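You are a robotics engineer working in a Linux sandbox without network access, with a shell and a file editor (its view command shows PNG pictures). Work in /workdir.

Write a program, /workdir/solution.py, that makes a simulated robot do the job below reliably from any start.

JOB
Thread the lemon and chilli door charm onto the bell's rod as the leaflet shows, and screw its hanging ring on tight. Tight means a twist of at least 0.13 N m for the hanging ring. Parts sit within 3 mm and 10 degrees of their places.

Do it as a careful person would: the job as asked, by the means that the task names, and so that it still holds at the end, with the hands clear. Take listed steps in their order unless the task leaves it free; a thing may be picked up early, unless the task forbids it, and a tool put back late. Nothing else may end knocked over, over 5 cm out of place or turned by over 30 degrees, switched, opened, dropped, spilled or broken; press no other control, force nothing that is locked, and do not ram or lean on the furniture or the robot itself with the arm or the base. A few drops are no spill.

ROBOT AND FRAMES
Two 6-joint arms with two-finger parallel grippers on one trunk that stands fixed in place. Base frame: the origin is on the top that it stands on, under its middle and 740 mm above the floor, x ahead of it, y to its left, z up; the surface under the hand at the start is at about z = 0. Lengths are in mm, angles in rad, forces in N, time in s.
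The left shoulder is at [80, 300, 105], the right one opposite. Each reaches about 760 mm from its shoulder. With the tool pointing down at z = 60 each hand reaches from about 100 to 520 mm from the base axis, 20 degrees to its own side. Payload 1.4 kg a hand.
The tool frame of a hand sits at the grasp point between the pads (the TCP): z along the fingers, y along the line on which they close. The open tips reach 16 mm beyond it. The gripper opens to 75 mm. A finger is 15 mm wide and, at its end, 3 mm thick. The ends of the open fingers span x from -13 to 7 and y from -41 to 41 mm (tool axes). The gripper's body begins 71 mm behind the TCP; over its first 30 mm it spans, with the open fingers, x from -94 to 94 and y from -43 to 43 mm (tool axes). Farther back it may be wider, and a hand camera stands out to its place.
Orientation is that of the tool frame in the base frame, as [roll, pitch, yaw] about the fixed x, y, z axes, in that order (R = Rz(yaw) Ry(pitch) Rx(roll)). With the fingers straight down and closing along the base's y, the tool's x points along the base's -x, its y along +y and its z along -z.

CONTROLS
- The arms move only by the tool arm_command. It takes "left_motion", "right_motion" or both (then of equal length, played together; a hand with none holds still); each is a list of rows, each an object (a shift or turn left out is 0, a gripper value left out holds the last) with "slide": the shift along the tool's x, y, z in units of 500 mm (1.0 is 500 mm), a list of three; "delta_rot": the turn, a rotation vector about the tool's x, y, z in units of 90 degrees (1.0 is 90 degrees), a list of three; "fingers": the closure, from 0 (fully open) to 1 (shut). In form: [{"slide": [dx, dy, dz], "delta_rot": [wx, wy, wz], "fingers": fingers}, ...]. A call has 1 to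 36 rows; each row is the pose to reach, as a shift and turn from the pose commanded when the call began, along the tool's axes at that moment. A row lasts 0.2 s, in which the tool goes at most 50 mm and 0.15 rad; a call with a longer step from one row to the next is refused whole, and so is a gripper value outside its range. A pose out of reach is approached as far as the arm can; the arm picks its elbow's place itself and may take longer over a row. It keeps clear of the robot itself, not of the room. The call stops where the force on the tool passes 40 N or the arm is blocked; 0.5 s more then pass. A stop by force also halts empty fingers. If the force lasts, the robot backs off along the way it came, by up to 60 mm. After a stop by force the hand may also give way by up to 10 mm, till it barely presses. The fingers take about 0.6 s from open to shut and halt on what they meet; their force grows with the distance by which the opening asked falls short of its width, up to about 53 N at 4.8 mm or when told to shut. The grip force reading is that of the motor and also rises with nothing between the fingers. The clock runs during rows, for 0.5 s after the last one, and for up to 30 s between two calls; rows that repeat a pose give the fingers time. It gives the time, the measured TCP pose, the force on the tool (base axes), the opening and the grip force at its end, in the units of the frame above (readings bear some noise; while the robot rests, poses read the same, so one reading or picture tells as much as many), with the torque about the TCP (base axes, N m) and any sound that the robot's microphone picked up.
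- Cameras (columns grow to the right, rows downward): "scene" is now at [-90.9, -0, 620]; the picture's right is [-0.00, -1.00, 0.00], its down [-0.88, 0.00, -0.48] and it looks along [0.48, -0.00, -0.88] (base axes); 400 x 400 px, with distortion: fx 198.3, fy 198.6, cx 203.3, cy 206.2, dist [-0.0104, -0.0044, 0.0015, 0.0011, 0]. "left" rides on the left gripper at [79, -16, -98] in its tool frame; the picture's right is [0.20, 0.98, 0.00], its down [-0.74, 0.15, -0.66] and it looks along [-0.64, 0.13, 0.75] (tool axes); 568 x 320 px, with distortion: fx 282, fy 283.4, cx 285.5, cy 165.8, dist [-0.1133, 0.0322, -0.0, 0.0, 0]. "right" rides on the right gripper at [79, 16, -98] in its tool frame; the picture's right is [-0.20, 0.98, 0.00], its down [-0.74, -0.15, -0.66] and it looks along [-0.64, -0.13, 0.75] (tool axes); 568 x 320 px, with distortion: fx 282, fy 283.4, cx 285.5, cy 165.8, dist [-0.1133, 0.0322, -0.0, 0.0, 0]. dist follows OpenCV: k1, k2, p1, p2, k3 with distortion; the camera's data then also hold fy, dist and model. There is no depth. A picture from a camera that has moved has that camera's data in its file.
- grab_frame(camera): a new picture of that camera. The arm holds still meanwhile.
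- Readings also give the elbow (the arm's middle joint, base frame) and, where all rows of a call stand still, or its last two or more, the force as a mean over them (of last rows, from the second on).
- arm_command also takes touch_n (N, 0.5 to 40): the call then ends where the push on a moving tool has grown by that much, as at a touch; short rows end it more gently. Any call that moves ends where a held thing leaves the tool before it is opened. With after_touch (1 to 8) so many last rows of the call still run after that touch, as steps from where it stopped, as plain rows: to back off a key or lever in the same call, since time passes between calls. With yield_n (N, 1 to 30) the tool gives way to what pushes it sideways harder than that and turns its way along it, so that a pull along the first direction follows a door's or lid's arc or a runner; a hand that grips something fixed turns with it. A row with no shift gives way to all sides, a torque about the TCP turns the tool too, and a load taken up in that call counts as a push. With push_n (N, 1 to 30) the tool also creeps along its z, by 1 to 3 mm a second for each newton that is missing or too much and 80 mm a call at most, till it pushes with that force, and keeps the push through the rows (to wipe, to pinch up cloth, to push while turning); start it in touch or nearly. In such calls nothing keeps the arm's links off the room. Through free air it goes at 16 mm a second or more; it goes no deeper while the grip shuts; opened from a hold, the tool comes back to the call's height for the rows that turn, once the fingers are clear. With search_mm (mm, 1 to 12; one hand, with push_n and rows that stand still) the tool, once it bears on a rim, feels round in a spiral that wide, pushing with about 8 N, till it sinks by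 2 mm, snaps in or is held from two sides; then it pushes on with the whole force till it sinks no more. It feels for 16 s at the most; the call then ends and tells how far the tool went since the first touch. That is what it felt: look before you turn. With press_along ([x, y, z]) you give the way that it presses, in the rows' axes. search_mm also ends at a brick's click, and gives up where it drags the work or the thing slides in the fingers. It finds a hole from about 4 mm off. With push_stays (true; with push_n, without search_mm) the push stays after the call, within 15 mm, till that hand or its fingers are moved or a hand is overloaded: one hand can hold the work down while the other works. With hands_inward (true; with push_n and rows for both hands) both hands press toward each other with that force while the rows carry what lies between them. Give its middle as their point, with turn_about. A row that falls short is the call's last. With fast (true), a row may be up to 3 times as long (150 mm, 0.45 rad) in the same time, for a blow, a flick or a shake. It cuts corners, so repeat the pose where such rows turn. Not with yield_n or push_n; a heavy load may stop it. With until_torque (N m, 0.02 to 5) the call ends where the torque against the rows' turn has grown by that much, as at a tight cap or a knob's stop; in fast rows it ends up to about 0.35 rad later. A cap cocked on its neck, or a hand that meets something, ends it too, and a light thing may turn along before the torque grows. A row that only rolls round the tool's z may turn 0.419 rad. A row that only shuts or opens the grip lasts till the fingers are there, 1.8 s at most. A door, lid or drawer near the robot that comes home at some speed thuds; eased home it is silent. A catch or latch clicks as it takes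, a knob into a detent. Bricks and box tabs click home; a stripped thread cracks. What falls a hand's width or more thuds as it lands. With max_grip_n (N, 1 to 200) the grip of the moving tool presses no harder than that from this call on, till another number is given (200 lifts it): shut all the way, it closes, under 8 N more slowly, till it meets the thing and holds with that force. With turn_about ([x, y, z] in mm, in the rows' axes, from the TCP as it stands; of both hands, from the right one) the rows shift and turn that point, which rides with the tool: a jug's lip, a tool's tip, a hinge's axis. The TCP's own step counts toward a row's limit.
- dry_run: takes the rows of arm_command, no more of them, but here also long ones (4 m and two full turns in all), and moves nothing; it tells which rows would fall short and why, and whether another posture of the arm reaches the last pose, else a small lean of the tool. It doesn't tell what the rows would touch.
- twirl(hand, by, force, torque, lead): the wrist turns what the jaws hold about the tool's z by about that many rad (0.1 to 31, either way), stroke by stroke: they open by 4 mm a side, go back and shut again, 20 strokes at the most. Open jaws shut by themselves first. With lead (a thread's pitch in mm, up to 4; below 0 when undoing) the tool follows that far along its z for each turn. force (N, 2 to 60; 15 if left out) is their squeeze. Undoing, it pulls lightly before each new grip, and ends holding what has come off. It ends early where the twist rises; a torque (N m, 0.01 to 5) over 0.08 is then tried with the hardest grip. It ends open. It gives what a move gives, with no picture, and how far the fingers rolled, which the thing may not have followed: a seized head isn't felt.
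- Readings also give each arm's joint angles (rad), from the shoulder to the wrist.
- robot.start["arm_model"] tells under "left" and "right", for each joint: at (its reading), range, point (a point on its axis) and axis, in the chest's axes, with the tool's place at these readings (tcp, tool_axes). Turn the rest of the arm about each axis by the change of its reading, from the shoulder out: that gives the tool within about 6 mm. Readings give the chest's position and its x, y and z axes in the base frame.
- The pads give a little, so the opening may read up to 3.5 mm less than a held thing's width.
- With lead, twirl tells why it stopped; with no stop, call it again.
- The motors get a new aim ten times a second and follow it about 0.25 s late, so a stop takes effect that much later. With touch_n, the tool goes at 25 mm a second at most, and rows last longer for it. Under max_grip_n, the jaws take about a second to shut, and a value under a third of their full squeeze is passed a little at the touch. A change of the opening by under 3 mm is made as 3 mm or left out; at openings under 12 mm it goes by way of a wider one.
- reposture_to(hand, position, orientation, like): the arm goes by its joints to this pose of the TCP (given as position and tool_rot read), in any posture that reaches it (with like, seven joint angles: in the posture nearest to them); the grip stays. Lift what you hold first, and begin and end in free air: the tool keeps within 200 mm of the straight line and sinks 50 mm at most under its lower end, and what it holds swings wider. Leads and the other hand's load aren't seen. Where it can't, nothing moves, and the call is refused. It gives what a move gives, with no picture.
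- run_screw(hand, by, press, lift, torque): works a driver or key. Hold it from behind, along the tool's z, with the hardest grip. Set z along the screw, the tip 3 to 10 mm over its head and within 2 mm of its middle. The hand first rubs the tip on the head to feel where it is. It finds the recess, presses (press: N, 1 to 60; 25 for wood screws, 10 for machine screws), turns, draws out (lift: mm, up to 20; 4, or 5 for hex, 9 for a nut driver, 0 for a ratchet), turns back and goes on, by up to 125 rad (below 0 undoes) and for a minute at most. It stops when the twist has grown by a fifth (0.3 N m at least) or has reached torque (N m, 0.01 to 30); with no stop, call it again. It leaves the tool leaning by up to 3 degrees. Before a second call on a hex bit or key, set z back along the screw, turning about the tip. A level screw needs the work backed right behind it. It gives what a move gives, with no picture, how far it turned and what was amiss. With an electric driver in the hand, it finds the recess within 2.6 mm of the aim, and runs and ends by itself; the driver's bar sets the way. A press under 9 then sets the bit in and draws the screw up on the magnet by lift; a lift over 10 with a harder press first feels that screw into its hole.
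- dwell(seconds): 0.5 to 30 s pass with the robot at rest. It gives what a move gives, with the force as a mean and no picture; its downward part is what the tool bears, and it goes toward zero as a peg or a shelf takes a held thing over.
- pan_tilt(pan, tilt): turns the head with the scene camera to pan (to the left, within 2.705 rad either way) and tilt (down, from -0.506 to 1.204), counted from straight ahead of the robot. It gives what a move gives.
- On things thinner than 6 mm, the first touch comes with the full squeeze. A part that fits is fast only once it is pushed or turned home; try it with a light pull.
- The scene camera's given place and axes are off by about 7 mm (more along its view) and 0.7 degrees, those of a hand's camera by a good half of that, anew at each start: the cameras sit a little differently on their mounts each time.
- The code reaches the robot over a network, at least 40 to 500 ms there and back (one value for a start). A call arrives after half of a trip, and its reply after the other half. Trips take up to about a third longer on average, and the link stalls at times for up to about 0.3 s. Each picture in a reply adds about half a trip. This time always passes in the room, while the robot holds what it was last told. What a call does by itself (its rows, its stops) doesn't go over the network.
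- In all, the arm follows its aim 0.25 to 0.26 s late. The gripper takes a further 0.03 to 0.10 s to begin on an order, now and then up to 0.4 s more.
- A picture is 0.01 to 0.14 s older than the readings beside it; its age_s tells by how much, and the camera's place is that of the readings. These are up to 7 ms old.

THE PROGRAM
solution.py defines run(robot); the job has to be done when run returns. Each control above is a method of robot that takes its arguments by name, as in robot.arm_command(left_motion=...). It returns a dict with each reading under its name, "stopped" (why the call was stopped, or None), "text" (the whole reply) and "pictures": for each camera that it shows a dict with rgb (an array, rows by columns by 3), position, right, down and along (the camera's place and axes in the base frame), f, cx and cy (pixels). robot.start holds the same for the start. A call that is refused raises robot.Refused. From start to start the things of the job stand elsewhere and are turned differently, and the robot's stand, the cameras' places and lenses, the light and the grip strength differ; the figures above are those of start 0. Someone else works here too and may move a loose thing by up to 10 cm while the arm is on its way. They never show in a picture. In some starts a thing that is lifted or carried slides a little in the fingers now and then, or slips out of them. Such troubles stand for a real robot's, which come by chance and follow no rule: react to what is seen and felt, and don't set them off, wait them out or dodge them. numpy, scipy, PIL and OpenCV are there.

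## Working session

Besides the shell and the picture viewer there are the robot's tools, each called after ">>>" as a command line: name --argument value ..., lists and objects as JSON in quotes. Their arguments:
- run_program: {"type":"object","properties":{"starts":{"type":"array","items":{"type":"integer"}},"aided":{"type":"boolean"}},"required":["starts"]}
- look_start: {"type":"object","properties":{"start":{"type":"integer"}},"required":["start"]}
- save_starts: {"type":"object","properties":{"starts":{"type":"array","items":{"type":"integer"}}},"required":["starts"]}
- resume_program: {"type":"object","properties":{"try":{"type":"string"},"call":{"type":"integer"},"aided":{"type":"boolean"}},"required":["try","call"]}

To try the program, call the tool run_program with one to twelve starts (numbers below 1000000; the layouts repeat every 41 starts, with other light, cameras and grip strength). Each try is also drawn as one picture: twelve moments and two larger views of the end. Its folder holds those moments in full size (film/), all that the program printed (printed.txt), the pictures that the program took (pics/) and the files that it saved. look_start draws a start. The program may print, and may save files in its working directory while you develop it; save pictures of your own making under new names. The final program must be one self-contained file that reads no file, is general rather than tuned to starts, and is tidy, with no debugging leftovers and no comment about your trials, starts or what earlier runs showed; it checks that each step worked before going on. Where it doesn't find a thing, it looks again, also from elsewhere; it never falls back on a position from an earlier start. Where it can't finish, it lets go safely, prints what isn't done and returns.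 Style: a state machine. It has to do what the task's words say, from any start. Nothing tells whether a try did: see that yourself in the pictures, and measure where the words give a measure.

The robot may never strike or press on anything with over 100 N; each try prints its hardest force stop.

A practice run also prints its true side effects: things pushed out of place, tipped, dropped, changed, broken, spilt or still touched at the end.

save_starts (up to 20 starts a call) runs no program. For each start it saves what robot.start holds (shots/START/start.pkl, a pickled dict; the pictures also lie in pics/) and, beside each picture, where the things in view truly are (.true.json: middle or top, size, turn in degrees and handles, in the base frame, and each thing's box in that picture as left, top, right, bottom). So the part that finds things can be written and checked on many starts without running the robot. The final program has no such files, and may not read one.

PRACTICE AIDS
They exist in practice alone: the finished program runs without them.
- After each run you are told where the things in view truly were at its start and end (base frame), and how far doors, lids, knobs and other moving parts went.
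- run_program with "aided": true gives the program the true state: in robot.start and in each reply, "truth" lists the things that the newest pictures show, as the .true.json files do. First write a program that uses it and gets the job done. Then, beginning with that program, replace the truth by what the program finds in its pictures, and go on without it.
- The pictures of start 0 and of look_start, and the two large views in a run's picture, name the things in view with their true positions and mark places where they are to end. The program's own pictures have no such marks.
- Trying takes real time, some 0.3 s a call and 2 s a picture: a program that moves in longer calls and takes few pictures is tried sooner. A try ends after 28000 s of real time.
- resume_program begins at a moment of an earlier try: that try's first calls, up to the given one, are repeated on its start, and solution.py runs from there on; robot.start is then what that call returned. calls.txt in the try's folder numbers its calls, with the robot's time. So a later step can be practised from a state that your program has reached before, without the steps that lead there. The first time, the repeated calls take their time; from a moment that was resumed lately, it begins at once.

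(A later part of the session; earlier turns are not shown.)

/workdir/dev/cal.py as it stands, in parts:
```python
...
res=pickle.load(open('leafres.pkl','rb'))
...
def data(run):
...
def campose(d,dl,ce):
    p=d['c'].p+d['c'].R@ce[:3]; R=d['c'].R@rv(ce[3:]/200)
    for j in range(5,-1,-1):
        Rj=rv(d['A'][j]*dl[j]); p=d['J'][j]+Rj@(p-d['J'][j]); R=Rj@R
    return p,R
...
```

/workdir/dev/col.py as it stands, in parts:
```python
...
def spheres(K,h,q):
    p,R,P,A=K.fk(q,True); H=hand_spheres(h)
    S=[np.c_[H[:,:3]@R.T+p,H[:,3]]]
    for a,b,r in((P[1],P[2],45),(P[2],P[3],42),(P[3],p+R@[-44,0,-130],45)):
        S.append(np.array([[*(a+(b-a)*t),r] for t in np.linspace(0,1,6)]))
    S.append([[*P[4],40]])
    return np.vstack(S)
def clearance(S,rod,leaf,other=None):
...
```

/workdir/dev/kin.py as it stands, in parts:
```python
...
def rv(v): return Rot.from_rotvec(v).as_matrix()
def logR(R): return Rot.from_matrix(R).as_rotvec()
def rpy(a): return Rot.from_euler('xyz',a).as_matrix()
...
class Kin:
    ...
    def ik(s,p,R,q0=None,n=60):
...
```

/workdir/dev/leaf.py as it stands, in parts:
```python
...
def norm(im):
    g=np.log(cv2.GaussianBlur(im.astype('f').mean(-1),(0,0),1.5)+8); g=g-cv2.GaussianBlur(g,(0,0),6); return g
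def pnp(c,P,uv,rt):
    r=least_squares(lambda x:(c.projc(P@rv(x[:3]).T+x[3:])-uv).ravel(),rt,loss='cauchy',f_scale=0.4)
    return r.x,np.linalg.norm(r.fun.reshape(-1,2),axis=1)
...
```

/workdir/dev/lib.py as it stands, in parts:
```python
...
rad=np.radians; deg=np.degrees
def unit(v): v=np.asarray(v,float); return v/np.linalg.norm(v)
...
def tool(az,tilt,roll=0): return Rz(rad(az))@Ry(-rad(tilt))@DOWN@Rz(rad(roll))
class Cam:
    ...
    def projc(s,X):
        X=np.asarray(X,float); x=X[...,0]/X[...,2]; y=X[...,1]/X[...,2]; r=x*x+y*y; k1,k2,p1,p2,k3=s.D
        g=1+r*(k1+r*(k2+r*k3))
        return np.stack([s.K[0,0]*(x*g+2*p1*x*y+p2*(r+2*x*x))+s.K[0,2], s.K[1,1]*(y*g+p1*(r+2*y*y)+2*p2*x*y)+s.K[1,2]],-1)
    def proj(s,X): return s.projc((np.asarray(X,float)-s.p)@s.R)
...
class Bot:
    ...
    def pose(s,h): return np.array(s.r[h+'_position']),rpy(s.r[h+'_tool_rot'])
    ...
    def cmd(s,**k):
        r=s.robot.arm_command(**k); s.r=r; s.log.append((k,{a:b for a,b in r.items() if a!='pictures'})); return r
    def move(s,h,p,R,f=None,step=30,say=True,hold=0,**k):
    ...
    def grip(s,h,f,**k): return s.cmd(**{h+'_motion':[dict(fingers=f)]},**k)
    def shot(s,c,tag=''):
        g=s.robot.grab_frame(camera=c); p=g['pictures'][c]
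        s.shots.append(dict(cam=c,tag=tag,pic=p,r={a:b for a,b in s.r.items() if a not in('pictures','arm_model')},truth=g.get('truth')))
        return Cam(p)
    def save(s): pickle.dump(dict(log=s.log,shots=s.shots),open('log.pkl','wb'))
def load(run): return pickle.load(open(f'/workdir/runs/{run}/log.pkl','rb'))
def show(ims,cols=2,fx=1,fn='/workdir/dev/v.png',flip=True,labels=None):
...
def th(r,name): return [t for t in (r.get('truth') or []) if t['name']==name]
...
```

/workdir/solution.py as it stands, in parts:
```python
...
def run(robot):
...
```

```bash
cd /workdir/dev; cat > cal2.py <<'E'
from cal import *
from leaf import pnp
def prep(run,hom=np.zeros(5)):
    D,t=data(run)
    for d in D:
        rt,P,U,e=res[run,d['i']]; c=d['c']
        P=P-[210,148,0]; w=1+P[:,0]*hom[0]*1e-5+P[:,1]*hom[1]*1e-5
        P=np.c_[(P[:,0]*(1+hom[2]/200)+hom[4]/200*P[:,1])/w,P[:,1]*(1+hom[3]/200)/w,0*w]+[210,148,0]
        rt,e=pnp(c,P,U,rt); R=rv(rt[:3]); X=P@R.T+rt[3:]
        Jm=np.array([(c.projc(X@rv(v[3:]/200).T+v[:3])-c.projc(X)).ravel()/1e-3 for v in np.eye(6)*1e-3]).T
        C=np.linalg.inv(Jm.T@Jm)*0.3**2*4+np.eye(6)*0.3**2
        d.update(Rc=R,tc=rt[3:],W=np.linalg.cholesky(np.linalg.inv(C)).T,e=e)
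    return D,t
def fit(D,t,names,say=True):
    R0=Rz(rad(t['yaw']))@Rx(rad(-113)); p0=Rz(rad(t['yaw']))@[-210,25,272]+[*t['centre'][:2],0]
    F={'off':lambda d:np.ones(6),'grav':lambda d:d['tau'],'back':lambda d:np.tanh(d['dq']/0.02),'sgn':lambda d:np.tanh(d['tau']/0.1),'gain':lambda d:d['q']-[0,.4,1.3,1.,1.57,0]}
    n=6+6*len(names)
    ft=np.array([[F[k](d) for k in names] for d in D]); L=np.array([d['h']=='left' for d in D])
    A=np.array([d['A'] for d in D]);J=np.array([d['J'] for d in D]);cp=np.array([d['c'].p for d in D]);cR=np.array([d['c'].R for d in D])
    Rc=np.array([d['Rc'] for d in D]);tc=np.array([d['tc'] for d in D]);W=np.array([d['W'] for d in D])
    mv=lambda M,v:(M@v[...,None])[...,0]
    def f(x,full=False):
        Rl=rv(x[:3]/200)@R0; pl=p0+x[3:6]
        a=np.where(L[:,None],x[6:6+n],x[6+n:]); dl=(a[:,6:].reshape(len(D),-1,6)*ft).sum(1)/100
        p=cp+mv(cR,a[:,:3]); R=cR@rv(a[:,3:6]/200)
        for j in range(5,-1,-1):
            Rj=rv(A[:,j]*dl[:,j:j+1]); p=J[:,j]+mv(Rj,p-J[:,j]); R=Rj@R
        RT=R.transpose(0,2,1); dR=RT@Rl@Rc.transpose(0,2,1); dt=mv(RT,pl-p)-mv(dR,tc)
        e=np.c_[dt,200*logR(dR)]
        if full: return e,mv(W,e)
        pr=np.r_[np.ones(6)*.01,np.tile(np.r_[[1/4]*3,[1/1.5]*3,[1/4]*(n-6)],2)]
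        return np.r_[mv(W,e).ravel(),x*pr]
    r=least_squares(f,np.zeros(6+2*n),loss='soft_l1'); x=r.x; e,w=f(x,True)
    if say:
      print(names,'cost',round(r.cost),'n',len(D),'med|e| mm',np.median(np.abs(e[:,:3]),0),'deg',deg(np.median(np.abs(e[:,3:]),0)/200),'leaf',x[:6])
      if say>1:
        for a in(x[6:6+n],x[6+n:]):
          print('   cam',a[:3].round(1),deg(a[3:6]/200).round(1),*[f'{k} {deg(a[6+6*i:12+6*i]/100)}' for i,k in enumerate(names)])
    return r.cost,x,e,w
if __name__=='__main__':
    for run in('008_start0','008_start4','008_start10'):
        D,t=prep(run); print(run)
        for nm in(['off'],['off','grav'],['off','sgn'],['off','grav','back'],['off','grav','sgn'],['off','grav','gain']): fit(D,t,nm)
        c,x,e,w=fit(D,t,['off','grav','back','sgn'],2); print(np.linalg.norm(w,axis=1).round(0))
E
time python3 cal2.py
```

```text
008_start0
['off'] cost 202 n 45 med|e| mm [0.66 0.62 0.5 ] deg [0.1  0.11 0.12] leaf [ -1.17  27.08 -11.29  49.36 -27.87 -14.45]
['off', 'grav'] cost 158 n 45 med|e| mm [0.67 0.63 0.45] deg [0.11 0.13 0.06] leaf [ -1.09  27.74 -11.05  48.33 -27.51 -18.42]
['off', 'sgn'] cost 175 n 45 med|e| mm [0.56 0.55 0.48] deg [0.08 0.1  0.08] leaf [ -1.12  27.13 -11.2   49.2  -27.84 -15.45]
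['off', 'grav', 'back'] cost 121 n 45 med|e| mm [0.49 0.53 0.37] deg [0.08 0.12 0.05] leaf [ -1.23  27.38 -10.71  47.8  -26.81 -16.16]
['off', 'grav', 'sgn'] cost 141 n 45 med|e| mm [0.6  0.52 0.43] deg [0.1  0.13 0.07] leaf [ -1.05  27.6  -11.1   48.43 -27.89 -18.31]
['off', 'grav', 'gain'] cost 144 n 45 med|e| mm [0.67 0.47 0.51] deg [0.1  0.13 0.06] leaf [ -1.03  27.54 -10.94  48.05 -27.26 -16.14]
['off', 'grav', 'back', 'sgn'] cost 106 n 45 med|e| mm [0.5  0.48 0.35] deg [0.06 0.12 0.07] leaf [ -1.22  27.31 -10.68  47.69 -26.8  -16.09]
   cam [3.1 2.8 1.2] [-0.   0.3  0. ] off [ 2.48 -0.21  0.3  -4.64 -0.69  4.5 ] grav [ 0.    0.04 -0.12  0.19  0.98 -0.  ] back [-0.14 -0.02 -0.03 -0.09 -0.03 -0.06] sgn [-0.    0.29  0.3  -0.02  0.07  0.02]
   cam [-2.  -2.9  0.6] [ 0.3 -0.1 -0. ] off [-2.59  0.61 -0.05  2.32  1.47  0.87] grav [-0.    0.09  0.09  0.32  1.64 -0.01] back [-0.11  0.06  0.02 -0.03  0.05  0.01] sgn [ 0.   -0.1  -0.05  0.05 -0.12  0.06]
[2. 2. 1. 5. 3. 3. 4. 2. 4. 2. 4. 2. 2. 4. 3. 4. 2. 3. 3. 1. 1. 2. 2. 5. 3. 2. 1. 3. 1. 4. 3. 3. 2. 3. 2. 2. 1. 3. 2. 1. 1. 5. 1. 2. 2.]
008_start4
['off'] cost 136 n 49 med|e| mm [0.79 0.39 0.38] deg [0.11 0.1  0.08] leaf [ -0.05  26.86   2.55  21.29   5.73 -11.52]
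['off', 'grav'] cost 93 n 49 med|e| mm [0.63 0.56 0.41] deg [0.05 0.09 0.06] leaf [ -0.06  27.61   2.3   21.35   4.91 -14.42]
['off', 'sgn'] cost 112 n 49 med|e| mm [0.63 0.45 0.42] deg [0.1  0.1  0.04] leaf [  0.01  26.99   2.37  21.26   5.1  -12.72]
['off', 'grav', 'back'] cost 70 n 49 med|e| mm [0.66 0.49 0.36] deg [0.05 0.09 0.05] leaf [  0.09  27.52   2.21  21.56   4.64 -14.09]
['off', 'grav', 'sgn'] cost 85 n 49 med|e| mm [0.62 0.56 0.4 ] deg [0.05 0.09 0.05] leaf [ -0.05  27.58   2.2   21.22   4.67 -14.61]
['off', 'grav', 'gain'] cost 86 n 49 med|e| mm [0.62 0.43 0.34] deg [0.06 0.06 0.06] leaf [ -0.04  27.54   1.86  21.84   3.41 -14.01]
['off', 'grav', 'back', 'sgn'] cost 62 n 49 med|e| mm [0.64 0.5  0.32] deg [0.05 0.08 0.04] leaf [  0.05  27.47   2.12  21.39   4.41 -14.26]
   cam [3.4 2.4 0.8] [-0.1 -0.3 -0.3] off [ 0.34  0.36 -0.24  1.97  1.89 -1.73] grav [-0.    0.04  0.08  0.26  0.26  0.02] back [-0.1  -0.04 -0.01 -0.03 -0.02 -0.04] sgn [-0.    0.02 -0.24  0.12  0.13  0.2 ]
   cam [ -3.4  -0.3 -10. ] [-0.2 -0.2  0. ] off [-0.12 -0.27  0.26  0.45 -0.6   5.37] grav [-0.    0.06  0.01  0.23  0.06 -0.01] back [-0.13 -0.03  0.02  0.04 -0.01 -0.02] sgn [-0.    0.31  0.26  0.22  0.1  -0.17]
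[3. 1. 2. 1. 2. 1. 2. 1. 1. 2. 2. 1. 2. 2. 2. 1. 1. 1. 3. 1. 2. 1. 2. 1. 1. 2. 1. 2. 2. 1. 1. 2. 1. 2. 2. 2. 1. 1. 2. 3. 1. 2. 3. 2. 3. 1. 2. 2. 1.]
008_start10
['off'] cost 176 n 46 med|e| mm [0.84 0.51 0.33] deg [0.11 0.11 0.12] leaf [ 0.86 26.38  3.88 24.75  8.97 -9.08]
['off', 'grav'] cost 117 n 46 med|e| mm [0.64 0.43 0.47] deg [0.11 0.1  0.09] leaf [  1.11  27.36   4.12  23.49   9.05 -12.96]
['off', 'sgn'] cost 116 n 46 med|e| mm [0.72 0.44 0.37] deg [0.09 0.09 0.09] leaf [  0.88  26.85   4.4   23.3    9.92 -11.51]
['off', 'grav', 'back'] cost 92 n 46 med|e| mm [0.53 0.47 0.37] deg [0.1  0.1  0.08] leaf [  1.06  27.56   4.03  23.97   8.84 -13.43]
['off', 'grav', 'sgn'] cost 87 n 46 med|e| mm [0.53 0.58 0.42] deg [0.08 0.11 0.06] leaf [  0.95  27.42   4.08  23.56   8.81 -13.76]
['off', 'grav', 'gain'] cost 102 n 46 med|e| mm [0.48 0.48 0.37] deg [0.1  0.11 0.08] leaf [  1.16  27.26   3.83  23.43   8.   -11.17]
['off', 'grav', 'back', 'sgn'] cost 62 n 46 med|e| mm [0.42 0.5  0.28] deg [0.08 0.08 0.05] leaf [  0.95  27.58   3.99  24.08   8.61 -14.45]
   cam [-3.   2.2  0.7] [-0.6 -0.2 -0. ] off [-1.22  0.38  0.18  1.55 -0.75 -2.27] grav [-0.    0.03 -0.13  0.38 -0.13 -0.01] back [-0.12 -0.01  0.03  0.01 -0.03  0.02] sgn [-0.    0.28  0.18  0.25  0.21 -0.09]
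   cam [-2.6  1.3 -4.2] [ 0.5 -0.1  0.1] off [ 1.35  0.01 -0.37 -1.45  1.09  3.33] grav [-0.    0.05  0.16 -0.05 -0.26 -0.01] back [-0.07 -0.02  0.02  0.   -0.01  0.04] sgn [-0.    0.12 -0.37  0.14  0.16 -0.2 ]
[2. 1. 3. 1. 2. 2. 2. 1. 1. 2. 1. 2. 2. 1. 2. 1. 1. 1. 1. 1. 2. 1. 1. 1. 3. 1. 2. 2. 1. 1. 1. 2. 1. 1. 4. 3. 2. 1. 2. 2. 1. 2. 1. 1. 1. 2.]
real	0m12.580s
user	0m23.316s
sys	0m0.218s
```

```bash
cd /workdir/dev
cat > t2.py <<'E'
from lib import *
from scipy.optimize import least_squares
st=pickle.load(open('../shots/0/start.pkl','rb'))
K={h:Kin(st['arm_model'][h],np.array(st['chest position'])) for h in('left','right')}
for run in('007_start0','008_start0'):
  L=load(run)['log'][:62 if run[2]=='7' else 38]; h='right'
  def sim(x):
    p=np.array(st[h+'_position'])+x[:3]; R=rv(x[3:]/200)@rpy(st[h+'_tool_rot']); o=[]
    for k,r in L:
        row=k[h+'_motion'][-1]; p=p+R@np.array(row['slide'])*500; R=R@rv(np.array(row['delta_rot'])*np.pi/2)
        o.append((p,R,np.array(r[h+'_position']),rpy(r[h+'_tool_rot']),np.array(r[h+'_joint angles'])[[0,1,3,4,5,6]]))
    return o
  r=least_squares(lambda x:np.concatenate([np.r_[a-c,200*logR(b@d.T)] for a,b,c,d,q in sim(x)]),np.zeros(6)); print(run,r.x,r.fun.reshape(-1,6).std(0))
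  o=sim(r.x)
  QC=np.array([K[h].ik(a,b,q)[0] for a,b,c,d,q in o]); QM=np.array([K[h].ik(c,d,q)[0] for a,b,c,d,q in o]); Q=np.array([x[4] for x in o])
  print('ik-read',(QM-Q).mean(0)*1000,(QM-Q).std(0)*1000)
  if run[2]=='7':
    for i in range(1,44): print(((QC[i]-QC[1])*1000).round(0),((QM[i]-QC[i])*1000).round(1))
  else:
    dq=np.diff(QC,axis=0); e=(QM-QC)[1:]*1000
    for j in range(6): print(j,'lag*sign mean',(e[:,j]*np.sign(dq[:,j])).mean().round(1),'sd',(e[:,j]*np.sign(dq[:,j])).std().round(1),'mean',e[:,j].mean().round(1))
E
python3 t2.py
```

```text
007_start0 [ 0.58  0.08  0.02 -0.47  0.07  0.68] [0.82 0.64 0.71 0.44 0.38 0.37]
ik-read [-0.2   0.17 -1.83  1.24  0.16 -0.18] [0.89 0.75 0.87 0.79 1.09 0.96]
[0. 0. 0. 0. 0. 0.] [-11.1   9.7 -12.    5.5  -7.   -5.5]
[-4.  2. -1. -1. -2. -3.] [-2.8  5.  -7.8  3.8 -1.7 -1.4]
[-8.  4. -3. -1. -5. -6.] [-1.8  4.1 -8.4  5.4 -1.  -0.6]
[-11.   6.  -4.  -2.  -7.  -9.] [ 1.3  3.2 -7.3  5.1  0.9  1.8]
[-15.   8.  -5.  -2. -10. -11.] [ 0.6  2.7 -4.5  2.8  0.5  1.2]
[-19.  10.  -7.  -3. -12. -14.] [ 4.   2.8 -5.5  5.6  2.7  3.7]
[-15.   8.  -5.  -2. -10. -11.] [ 1.5  4.5 -6.7  5.1  1.9  0.3]
[-11.   6.  -4.  -2.  -7.  -9.] [-3.7  6.6 -8.1  4.7 -3.4 -3.7]
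[-8.  4. -3. -1. -5. -6.] [-1.9  3.4 -3.7  1.5 -2.4 -2.3]
[-4.  2. -1. -1. -2. -3.] [-4.6  4.5 -3.2 -0.  -5.4 -5.8]
[ 0.  0. -0. -0.  0.  0.] [-0.5  2.3 -1.7  0.5 -2.8 -2.7]
[ 4. -2.  1.  1.  2.  3.] [ 0.3  2.7 -2.   0.4 -2.3 -2.1]
[ 8. -4.  3.  1.  5.  6.] [-0.1 -1.4  1.3 -0.8 -2.6 -2.3]
[11. -6.  4.  2.  7.  9.] [ 0.3 -1.4  0.9 -0.4 -2.4 -2. ]
[15. -8.  5.  2. 10. 12.] [ 0.2 -0.5  3.5 -1.9 -2.4 -2.1]
[19. -9.  6.  3. 12. 15.] [-0.4  1.6  1.7 -2.2 -2.7 -2.6]
[15. -8.  5.  2. 10. 12.] [-0.5 -0.5  2.3 -0.6 -3.5 -1.1]
[11. -6.  4.  2.  7.  9.] [ 4.4 -2.5  3.5 -0.  -0.4  2.6]
[ 8. -4.  3.  1.  5.  6.] [ 5.3 -5.2  6.6 -0.5  3.5  4.8]
[ 4. -2.  1.  1.  2.  3.] [ 2.5 -4.5  0.9  1.6  1.6  2.7]
[ 0.  0. -0. -0.  0.  0.] [ 6.2 -5.2  3.5 -0.5  6.   5.6]
[ 2.  3. -2. -1.  2.  2.] [ 0.4 -2.4  3.1  0.3  1.3  1. ]
[ 5.  6. -4. -2.  3.  4.] [ 1.2 -1.9  2.2  2.7  1.6  0.1]
[ 7.  9. -6. -3.  5.  6.] [ 1.4 -1.7  2.5  2.2  1.8  0.3]
[10. 12. -8. -4.  6.  7.] [-2.1  1.7  1.8  1.6 -1.4 -2.5]
[ 12.  15. -10.  -5.   8.   9.] [-2.9 -1.7  4.   2.8 -2.9 -3.1]
[10. 12. -8. -4.  6.  7.] [-3.1  1.2  2.1  1.8 -1.8 -1.7]
[ 7.  9. -6. -3.  5.  6.] [-2.6  2.6  0.   0.4 -0.2  0.2]
[ 5.  6. -4. -2.  3.  4.] [-1.2  2.1 -0.7 -0.3 -0.7 -0.2]
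[ 2.  3. -2. -1.  2.  2.] [ 2.3  0.5  0.1 -1.7  1.5  2.6]
[ 0.  0. -0. -0.  0.  0.] [ 6.6 -2.8  4.5 -3.9  6.2  5.9]
[-2. -3.  2.  1. -2. -2.] [ 7.4  1.2  1.  -3.4  6.7  6.5]
[-5. -6.  4.  2. -3. -4.] [ 5.  -2.9  1.1 -4.4  4.4  4. ]
[-7. -9.  6.  3. -5. -6.] [ 6.9 -2.9  2.  -5.3  5.6  5.4]
[-10. -12.   8.   4.  -6.  -7.] [ 3.3  0.4 -0.1 -2.5  4.1  3.4]
[-12. -15.   9.   6.  -8.  -9.] [ 5.8  3.4 -2.  -3.6  5.7  5.3]
[-10. -12.   8.   4.  -6.  -7.] [ 1.3  0.5  0.3 -2.9  2.8  1.9]
[-7. -9.  6.  3. -5. -6.] [ 2.1 -1.6 -0.5  0.   2.   0.9]
[-5. -6.  4.  2. -3. -4.] [-0.3 -0.9 -4.1  1.1  0.4 -0.8]
[-2. -3.  2.  1. -2. -2.] [-2.4 -2.6 -1.5  1.1 -0.9 -2.4]
[ 0.  0. -0.  0.  0.  0.] [-3.1 -0.6 -1.7  1.3 -1.3 -3.1]
[ 0.  1. -5.  4.  0.  0.] [-3.1 -2.   1.5 -2.5 -1.4 -3. ]
[  0.   3. -10.   8.   0.   0.] [-4.7 -2.   1.6 -3.5 -2.5 -4.1]
008_start0 [  9.09  -1.    -4.89 -12.97   7.69 -18.84] [29.81 19.14 12.88 22.11 13.1  29.81]
ik-read [-0.7   0.33 -1.58  1.29 -0.37 -0.71] [0.97 1.04 1.07 1.06 0.88 1.27]
0 lag*sign mean -41.3 sd 214.1 mean 43.1
1 lag*sign mean 14.4 sd 189.3 mean -28.1
2 lag*sign mean 30.9 sd 139.7 mean 28.6
3 lag*sign mean 8.5 sd 147.2 mean -43.4
4 lag*sign mean -8.4 sd 186.9 mean 22.1
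5 lag*sign mean -2.9 sd 281.6 mean 15.7
```

```bash
cd /workdir/dev; cat > t3.py <<'E'
from lib import *
st=pickle.load(open('../shots/0/start.pkl','rb'))
L=load('008_start0')['log'][:30]; h='right'
p=np.array(st[h+'_position']); R=rpy(st[h+'_tool_rot']); pm,Rm=p,R
for k,r in L:
    row=k[h+'_motion'][-1]; d=np.array(row['slide'])*500; w=rv(np.array(row['delta_rot'])*np.pi/2)
    p=p+R@d; R=R@w; p2=pm+Rm@d; R2=Rm@w
    pm,Rm=np.array(r[h+'_position']),rpy(r[h+'_tool_rot'])
    print((pm-p).round(1),deg(logR(Rm@R.T)).round(1),'| step',(pm-p2).round(1),deg(logR(Rm@R2.T)).round(1),r['stopped'],[l for l in r['text'].split('\n') if ':' not in l or 'short' in l])
print([k for k in r])
E
python3 t3.py
cd ..; cat > solution.py <<'E'
import sys; sys.path.insert(0,'/workdir/dev')
from col import *
def run(robot):
    b=Bot(robot); rng=np.random.default_rng(1); h='right'
    C=list(b.pose(h))
    def go(ps,Rs,**k):
        rows=[dict(slide=list(C[1].T@(p-C[0])/500),delta_rot=list(logR(C[1].T@R)/(np.pi/2))) for p,R in zip(ps,Rs)]
        t=b.r['t']; b.cmd(right_motion=rows,**k); C[:]=ps[-1],Rs[-1]
        p,R=b.pose(h); return np.r_[p-C[0],deg(logR(R@C[1].T))]
    def line(p,R,n):
        w=logR(C[1].T@R); u=np.linspace(0,1,n+1)[1:]
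        return [C[0]+(p-C[0])*t for t in u],[C[1]@rv(w*t) for t in u]
    P0=np.array([236,-80,235.]); R=tool(80,35)
    go(*line(np.array([300,-220,200.]),tool(40,30),10)); go(*line(P0,R,10))
    for mode in('plain','hold','slow','dither1','dither2'):
        E=[];E2=[];E3=[]
        for i in range(8):
            p=P0+rng.uniform(-20,20,3); ps,Rs=line(p,R,2)
            if mode=='hold': ps+=[p]*10
            if mode=='slow': ps=[C[0]+(p-C[0])*(1-0.55**k) for k in range(1,10)]+[p]
            if mode[:6]=='dither':
                a=float(mode[6])*1.5
                ps+=[p+a*(1-k/10)*np.array([np.cos(k*2.1),np.sin(k*2.1),np.cos(k*1.6+1)]) for k in range(10)]+[p]
            E.append(go(ps,[R]*len(ps)))
            E2.append(go([p]*5,[R]*5))
            ps=[p-[0,0,k] for k in range(1,9)]
            E3.append(go(ps,[R]*8)-E2[-1])
        print(mode,'mean',np.mean(E,0),'sd',np.std(E,0),'\n    hold change',np.std(np.array(E2)-E,0),'\n    descent change',np.mean(E3,0),np.std(E3,0))
    b.save()
E
```

```text
[-1.2 -0.9  3.3] [-0.1  0.3 -0.2] | step [-1.2 -0.9  3.3] [-0.1  0.3 -0.2] None []
[ 1.5 -1.1 -0. ] [-0.  -0.  -0.2] | step [ 2.5 -0.1 -3. ] [ 0.1 -0.3 -0. ] None []
[ 0.7 -1.4  0.6] [ 0.1 -0.1  0.3] | step [-0.5 -0.8  0.6] [ 0.1 -0.1  0.5] None []
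[ 0.6 -1.4 -1.5] [-0.3 -0.3 -0.2] | step [ 0.5 -0.8 -2.6] [-0.4 -0.1 -0.5] None []
[ 2.   1.2 -0.5] [0.1 0.  0.5] | step [1.9 2.1 0.9] [0.4 0.3 0.7] None []
[ 1.4 -0.6  0.3] [ 0.4 -0.2 -0.5] | step [ 0.3 -2.7  0.7] [ 0.4 -0.2 -1. ] None []
[-1.   0.5 -2.2] [ 0.   0.3 -0.1] | step [-2.4  0.7 -2.4] [-0.4  0.5  0.4] None []
[0.9 0.1 0.9] [-0.  -0.5  0.1] | step [ 2.1 -0.5  3. ] [-0.  -0.8  0.2] None []
[2.9 1.9 0. ] [ 0.1 -0.2  0.1] | step [ 1.6  1.4 -2.8] [0.1 0.3 0. ] None []
[ 2.   2.1 -1. ] [-0.  -0.1 -0.1] | step [-1.   0.7 -0.2] [-0.1  0.1 -0.2] None []
[ 0.5 -0.6 -1.8] [-0.2 -0.1 -0.6] | step [-1.4 -2.7 -0.7] [-0.1 -0.  -0.5] None []
[1.  0.7 1.3] [ 0.  -0.1  0. ] | step [-0.8  2.   3.3] [0.2 0.  0.6] None []
[-1.5 -0.1 -3.4] [-0.4 -0.   0.2] | step [-2.4 -0.8 -4.8] [-0.4  0.1  0.2] None []
[0.1 0.  0.1] [ 0.1 -0.2 -0.1] | step [1.7 0.5 3.5] [ 0.5 -0.2 -0.3] None []
[ 1.  -1.2  0.2] [-0.1  0.1  0.1] | step [ 0.7 -1.5  0.4] [-0.2  0.3  0.2] None []
[-1.7 -1.1  1.3] [ 0.2 -0.2 -0.3] | step [-2.8  0.1  1.2] [ 0.3 -0.3 -0.4] None []
[ 0.2 -1.   2.4] [-0.5  0.2  0.2] | step [ 2.3 -0.3  1.6] [-0.7  0.4  0.5] None []
[-0.6  1.9 -1.9] [0.1 0.  0.4] | step [-0.3  3.  -3.2] [ 0.6 -0.2  0.1] None []
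[ 0.6 -0.5  0.1] [ 0.1  0.1 -0.1] | step [ 1.2 -2.3  2. ] [-0.   0.  -0.5] None []
[-0.4  1.1  1.7] [-0.  -0.3 -0.1] | step [-0.5  2.2  2.2] [-0.1 -0.4  0. ] None []
[0.4 1.8 0. ] [-0.1  0.2  0.2] | step [ 0.7  0.5 -0.9] [-0.   0.6  0.3] None []
[-1.  -0.5  1. ] [0.2 0.1 0.2] | step [-0.6 -2.3  1.1] [ 0.3 -0.1  0. ] None []
[-0.1  1.   0.3] [-0.5  0.1  0.2] | step [-0.3  1.8  0.3] [-0.7 -0.1 -0.1] None []
[-0.1  0.1 -0.4] [-0.1  0.2 -0.3] | step [ 0.4 -0.1  0.2] [ 0.4  0.1 -0.5] None []
[-0.5  0.1 -2. ] [-0.1 -0.4  0. ] | step [-0.8  0.5 -1.2] [-0.  -0.6  0.3] None []
[ 1.4 -1.   0.2] [-0.3  0.   0.5] | step [ 1.9 -1.   2.5] [-0.3  0.5  0.5] None []
[ 0.5 -0.9 -2.1] [ 0.1 -0.2  0.1] | step [ 1.  1. -1.] [ 0.4 -0.2 -0.4] None []
[ 43.8  48.4 -21.7] [ -3.7   4.4 -16.3] | step [ 43.2  49.6 -19. ] [ -3.8   4.5 -16.4] None ["right hand out of reach, approached as far as the arm can: row 6 (row 6: the arm would meet the robot's body; short by 17.0 mm and 0.07 rad)"]
[ 86.   74.  -26.8] [ -3.5   4.6 -16.1] | step [-2.9  0.7 -1.5] [0.3 0.2 0.1] None []
[ 48.3  80.6 -10.4] [ -8.9   8.4 -24.4] | step [-0.8 19.7 12.1] [-5.2  4.3 -8.2] None ["right hand out of reach, approached as far as the arm can: row 9 (row 9: the arm would meet the robot's body; short by 8.0 mm and 0.07 rad)"]
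['stopped', 'text', 't', 'left_position', 'left_tool_rot', 'left_wrist_force', 'left_wrist_torque', 'left_width', 'left_gripper_force', 'left_joint angles', 'left_elbow', 'right_position', 'right_tool_rot', 'right_wrist_force', 'right_wrist_torque', 'right_width', 'right_gripper_force', 'right_joint angles', 'right_elbow', 'right hand out of reach, approached as far as the arm can', "right joints allow a turn about the tool's z of", 'chest position', 'chest axes', 'head pan, tilt', 'truth']
```

>>> run_program --starts '[0]'

```text
start 0: the program ran to its end; ended at 258 s after 122 calls; force stops 0; side effects: none; picture: runs/009_start0/film.png
truly, at the start (base frame, mm): coal bead middle [378.0, 241.0, 10.0], turned 75.0 degrees; resin lemon middle [250.0, 259.0, 35.0], turned 50.0 degrees; resin chilli middle [192.0, -208.0, 11.0], turned -84.0 degrees; resin chilli middle [321.0, -209.0, 11.0], turned -95.0 degrees; resin chilli middle [133.0, -206.0, 7.0], turned -76.0 degrees; resin chilli middle [278.0, -209.0, 11.0], turned -86.0 degrees; resin chilli middle [360.0, -211.0, 11.0], turned 94.0 degrees; hanging ring middle [338.0, 200.0, 8.0], turned 179.0 degrees; chilli tray middle [276.0, -210.0, 6.0], turned -90.0 degrees; lemon board middle [246.0, 190.0, 12.0], turned -90.0 degrees; charm leaflet middle [529.0, 34.0, 133.0], turned -86.0 degrees; bell rod middle [236.0, -10.0, 114.0], turned -90.0 degrees; threading block middle [236.0, -10.0, 14.0], turned -90.0 degrees
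truly, at the end (base frame, mm): coal bead middle [378.0, 241.0, 10.0], turned 75.0 degrees; resin lemon middle [250.0, 259.0, 35.0], turned 50.0 degrees; resin chilli middle [192.0, -208.0, 11.0], turned -84.0 degrees; resin chilli middle [321.0, -209.0, 11.0], turned -95.0 degrees; resin chilli middle [133.0, -206.0, 7.0], turned -76.0 degrees; resin chilli middle [278.0, -209.0, 11.0], turned -86.0 degrees; resin chilli middle [360.0, -211.0, 11.0], turned 94.0 degrees; hanging ring middle [338.0, 200.0, 8.0], turned 179.0 degrees; bell rod middle [236.0, -10.0, 114.0], turned -90.0 degrees; threading block middle [236.0, -10.0, 14.0], turned -90.0 degrees; lemon board middle [246.0, 190.0, 12.0], turned -90.0 degrees; chilli tray middle [276.0, -210.0, 6.0], turned -90.0 degrees; charm leaflet middle [529.0, 34.0, 133.0], turned -86.0 degrees
plain mean [-0.45 -0.25 -1.13 -0.02  0.09  0.03] sd [0.71 1.11 1.21 0.22 0.11 0.09] 
    hold change [0.18 0.1  0.14 0.04 0.03 0.05] 
    descent change [ 0.24 -0.03  0.71 -0.18  0.18 -0.01] [0.66 0.97 1.03 0.17 0.17 0.06]
hold mean [-0.78 -0.38 -0.85 -0.06  0.11  0.05] sd [0.94 0.53 1.02 0.14 0.13 0.08] 
    hold change [0. 0. 0. 0. 0. 0.] 
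    descent change [ 0.67  0.45 -0.26 -0.14  0.18  0.03] [0.79 0.5  1.55 0.12 0.1  0.06]
slow mean [-0.03  0.24 -1.51 -0.09  0.13  0.04] sd [0.73 0.77 0.83 0.09 0.11 0.13] 
    hold change [0.03 0.1  0.17 0.   0.   0.04] 
    descent change [-0.11  0.43  0.39 -0.08  0.1   0.03] [0.99 0.98 0.76 0.09 0.07 0.08]
dither1 mean [ 0.04  0.62 -1.61 -0.09  0.1   0.06] sd [0.31 0.37 0.39 0.06 0.07 0.04] 
    hold change [0. 0. 0. 0. 0. 0.] 
    descent change [-0.05  0.1   0.79 -0.11  0.12 -0.04] [0.34 0.6  0.86 0.07 0.09 0.06]
dither2 mean [-0.23  0.8  -1.81 -0.09  0.11  0.02] sd [0.54 0.31 0.47 0.05 0.08 0.07] 
    hold change [0.08 0.03 0.03 0.   0.   0.  ] 
    descent change [ 0.51  0.   -0.09 -0.11  0.13 -0.03] [0.64 0.64 0.73 0.08 0.1  0.1 ]
```

```bash
cd /workdir
cat > solution.py <<'E'
import sys; sys.path.insert(0,'/workdir/dev')
from col import *
def run(robot):
    b=Bot(robot); rng=np.random.default_rng(1)
    rod=th(b.r,'bell rod')[0]['centre']; t=th(b.r,'charm leaflet')[0]; leaf=(*t['centre'][:2],t['yaw'])
    lem=np.array(th(b.r,'resin lemon')[0]['centre']); T={n:th(b.r,n) for n in('coal bead','hanging ring','resin chilli')}
    b.shots.append(dict(cam='start',start=robot.start))
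    def free(h,p,R,m=10,p0=None,R0=None):
        o='left' if h=='right' else 'right'; K=b.K[h]; oth=spheres(b.K[o],o,b.q(o))
        if p0 is None: p0,R0=b.pose(h)
        q=K.ik(p0,R0,b.q(h))[0]; w=logR(R0.T@R)
        for u in np.linspace(0.1,1,10):
            q,e=K.ik(p0+(p-p0)*u,R0@rv(w*u),q); S=spheres(K,h,q)
            if e>0.5 or min((q-K.rng[:,0]).min(),(K.rng[:,1]-q).min())<0.04 or clearance(S,rod,leaf,oth)<m-(10 if u<.3 else 0) or (np.linalg.norm(S[:,:3]-lem,axis=1)-S[:,3]).min()<35: return False
        return True
    def go(h,p,R,f=None):
        s=1 if h=='left' else -1
        q,e=b.K[h].ik(p,R,b.q(h))
        if e>0.5 or not free(h,p,R,10,p,R): return False
        if free(h,p,R): b.move(h,p,R,f=f,say=False); return True
        for k in range(40):
            v=np.array([rng.uniform(200,400),s*rng.uniform(100,380),rng.uniform(110,280)]); V=tool(rng.uniform(-60,60),rng.uniform(0,50))
            if free(h,v,V) and free(h,p,R,10,v,V): b.move(h,v,V,f=f,say=False); b.move(h,p,R,say=False); return True
        return False
    def look(h,X,az,tilt,dist,tag,up=-22):
        s=1 if h=='left' else -1; R=tool(az,tilt)
        a=unit([-0.64,0.13*s,0.75]); d=unit([-0.74,0.15*s,-0.66])
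        c=np.array(X)-dist*R@(a*np.cos(rad(up))+d*np.sin(rad(up))); p=c-R@[79,-16*s,-98]
        if go(h,p,R,f=1.0): b.shot(h,tag); return True
        print('no',tag,az,tilt)
    h='left'
    for tag,X in(('bead',T['coal bead'][0]['centre']),('ring',T['hanging ring'][0]['centre']),('lemon',lem)):
        for az in(-120,-90,-60,-30,0,30,60,90)[::1 if tag=='bead' else 2]:
            for tilt in((-15,10,30) if tag!='lemon' else (0,35)):
                for dist in(110,130,160):
                    if look(h,X,az,tilt,dist,tag): break
    for az in(-80,-20):
        look(h,[*rod[:2],45],az,25,190,'bell'); look(h,[*rod[:2],50],az,45,190,'bell'); look(h,[*rod[:2],200],az,70,110,'tip'); look(h,[*rod[:2],200],az,50,90,'tip')
    go(h,np.array([330,300,200.]),tool(0,30))
    h='right'
    X=[t['centre'] for t in T['resin chilli'] if abs(t['centre'][0]-rod[0]-42)<5][0]
    for az,tilt in((0,-20),(0,10),(0,30),(45,0),(45,30),(90,-15),(90,10),(90,30),(-45,0),(-45,30),(-80,20)):
        for dist in(130,160):
            if look(h,X,az,tilt,dist,'chilli'): break
    for i,(az,tilt,roll,f) in enumerate([(60,40,0,0),(60,40,0,.6),(60,40,0,1),(110,40,0,0),(110,40,0,.6),(20,40,0,0),(20,40,0,.6),(60,50,80,.6),(60,50,-80,.6),(20,80,0,.6),(90,80,0,.6)]):
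        P=np.array([370,-40,250.]) if 0 else np.array([rod[0]+100,rod[1]-10,250.])
        if not go(h,P,tool(az,tilt,roll)): print('nof',i); continue
        b.grip(h,f); b.shot(h,'own')
        if i==0: look('left',P+[-15,-30,30],-70,50,330,'hand',up=-15)
        b.shot('left','hand')
    b.save()
E
```

```text
(no output)
```

>>> run_program --starts '[10]' --aided true

```text
start 10: the program ran to its end; ended at 167 s after 142 calls; force stops 0; side effects: none; picture: runs/010_start10/film.png
truly, at the start (base frame, mm): coal bead middle [229.0, 249.0, 18.0], turned 174.0 degrees; resin lemon middle [228.0, 185.0, 35.0], turned -57.0 degrees; resin chilli middle [192.0, -208.0, 11.0], turned -84.0 degrees; resin chilli middle [321.0, -209.0, 11.0], turned -95.0 degrees; resin chilli middle [231.0, -211.0, 11.0], turned 86.0 degrees; resin chilli middle [278.0, -209.0, 11.0], turned -86.0 degrees; resin chilli middle [360.0, -211.0, 11.0], turned 94.0 degrees; hanging ring middle [190.0, 96.0, 11.0], turned 129.0 degrees; chilli tray middle [276.0, -210.0, 6.0], turned -90.0 degrees; lemon board middle [246.0, 190.0, 12.0], turned -90.0 degrees; charm leaflet middle [547.0, 90.0, 133.0], turned -93.0 degrees; bell rod middle [236.0, -10.0, 114.0], turned -90.0 degrees; threading block middle [236.0, -10.0, 14.0], turned -90.0 degrees
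truly, at the end (base frame, mm): coal bead middle [229.0, 249.0, 18.0], turned 174.0 degrees; resin lemon middle [228.0, 185.0, 35.0], turned -57.0 degrees; resin chilli middle [192.0, -208.0, 11.0], turned -84.0 degrees; resin chilli middle [321.0, -209.0, 11.0], turned -95.0 degrees; resin chilli middle [231.0, -211.0, 11.0], turned 86.0 degrees; resin chilli middle [278.0, -209.0, 11.0], turned -86.0 degrees; resin chilli middle [360.0, -211.0, 11.0], turned 94.0 degrees; hanging ring middle [190.0, 96.0, 11.0], turned 129.0 degrees; bell rod middle [236.0, -10.0, 114.0], turned -90.0 degrees; threading block middle [236.0, -10.0, 14.0], turned -90.0 degrees; charm leaflet middle [547.0, 90.0, 133.0], turned -93.0 degrees; chilli tray middle [276.0, -210.0, 6.0], turned -90.0 degrees; lemon board middle [246.0, 190.0, 12.0], turned -90.0 degrees
no bead -120 -15
no bead -120 -15
no bead -120 -15
no bead -120 10
no bead -120 10
no bead -120 30
no bead -120 30
no bead -120 30
no bead -90 -15
no bead -90 -15
no bead -90 -15
no bead -90 10
no bead -90 10
no bead -90 30
no bead -60 -15
no bead -60 -15
no bead -60 -15
no bead -60 10
no bead -60 10
no bead -60 30
no bead -60 30
no bead -30 -15
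no bead -30 -15
no bead -30 -15
no bead -30 10
no bead -30 10
no bead -30 10
no bead -30 30
no bead -30 30
no bead 0 -15
no bead 0 -15
no bead 0 10
no bead 0 10
no bead 0 30
no bead 30 -15
no bead 30 -15
no bead 30 10
no bead 30 10
no bead 30 30
no bead 60 -15
no bead 60 -15
no bead 60 10
no bead 60 10
no bead 60 30
no bead 90 -15
no bead 90 -15
no bead 90 10
no bead 90 10
no bead 90 30
no bead 90 30
no bead 90 30
no ring -120 -15
no ring -120 -15
no ring -120 -15
no ring -120 10
no ring -120 10
no ring -120 30
no ring -60 -15
no ring -60 -15
no ring -60 -15
no ring -60 10
no ring -60 10
no ring -60 10
no ring -60 30
no ring 0 -15
no ring 0 -15
no ring 0 10
no ring 0 10
no ring 0 30
no ring 60 -15
no ring 60 -15
no ring 60 10
no ring 60 10
no ring 60 30
no ring 60 30
no ring 60 30
no lemon -120 0
no lemon -60 0
no lemon 0 0
no lemon 60 0
no bell -80 25
no bell -20 25
no chilli 0 -20
no chilli 0 -20
no chilli 0 10
no chilli 45 0
no chilli 90 -15
no chilli 90 10
no chilli -45 0
no chilli -80 20
nof 3
nof 4
nof 9
```

```bash
cd /workdir/dev; cat > t4.py <<'E'
from cal2 import *
D,t=prep('008_start10'); c,x,e,w=fit(D,t,['off','grav'],0)
L=load('010_start10'); st=L['shots'][0]['start']; K={h:Kin(st['arm_model'][h],np.array(st['chest position'])) for h in('left','right')}
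out=[]
for s in L['shots'][1:]:
    h=s['cam']; q=np.array(s['r'][h+'_joint angles'])[[0,1,3,4,5,6]]; p,R,J,A=K[h].fk(q,True)
    masses=[(1.3,(J[1]+J[2])/2),(1.0,(J[2]+J[3])/2),(0.45,(J[3]+J[4])/2),(0.4,J[5]),(0.6,p+R@[-35,0,-90])]
    tau=np.array([sum(A[j]@np.cross(x_-J[j],[0,0,-9.81*m]) for m,x_ in masses[max(j-1,0):])/1000 for j in range(6)])
    a=x[6:24] if h=='left' else x[24:]
    c=Cam(s['pic']); c.p,c.R=campose(dict(c=c,A=A,J=J),(a[6:12]+a[12:18]*tau)/100,a[:6]); out.append((s['tag'],c,s))
pickle.dump(out,open('close10.pkl','wb'))
from collections import Counter; print(Counter(t for t,c,s in out))
G=Rz(rad(1.15))
ims=[]
for tag,X,r in(('bead',[229,249,18],48),('ring',[190,96,11],64),('lemon',[228,185,35],72),('tip',[236,-10,198],48)):
    for t,c,s in out:
        if t==tag:
            u=c.proj(G@np.array(X)+[0,0,0]); im=cv2.getRectSubPix(c.rgb,(2*r,2*r),tuple(np.round(u)+.5)); im=cv2.resize(im,(192,192),interpolation=cv2.INTER_CUBIC)
            if tag=='bead': im=(255*(im/255.)**0.55).astype('u1')
            ims.append(im)
show(ims,8)
show([c.rgb for t,c,s in out if t in('hand','bell')],3,fn='v2.png')
E
python3 t4.py
```

```text
Counter({'bead': 17, 'chilli': 10, 'hand': 9, 'ring': 8, 'lemon': 8, 'own': 8, 'tip': 4, 'bell': 2})
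```

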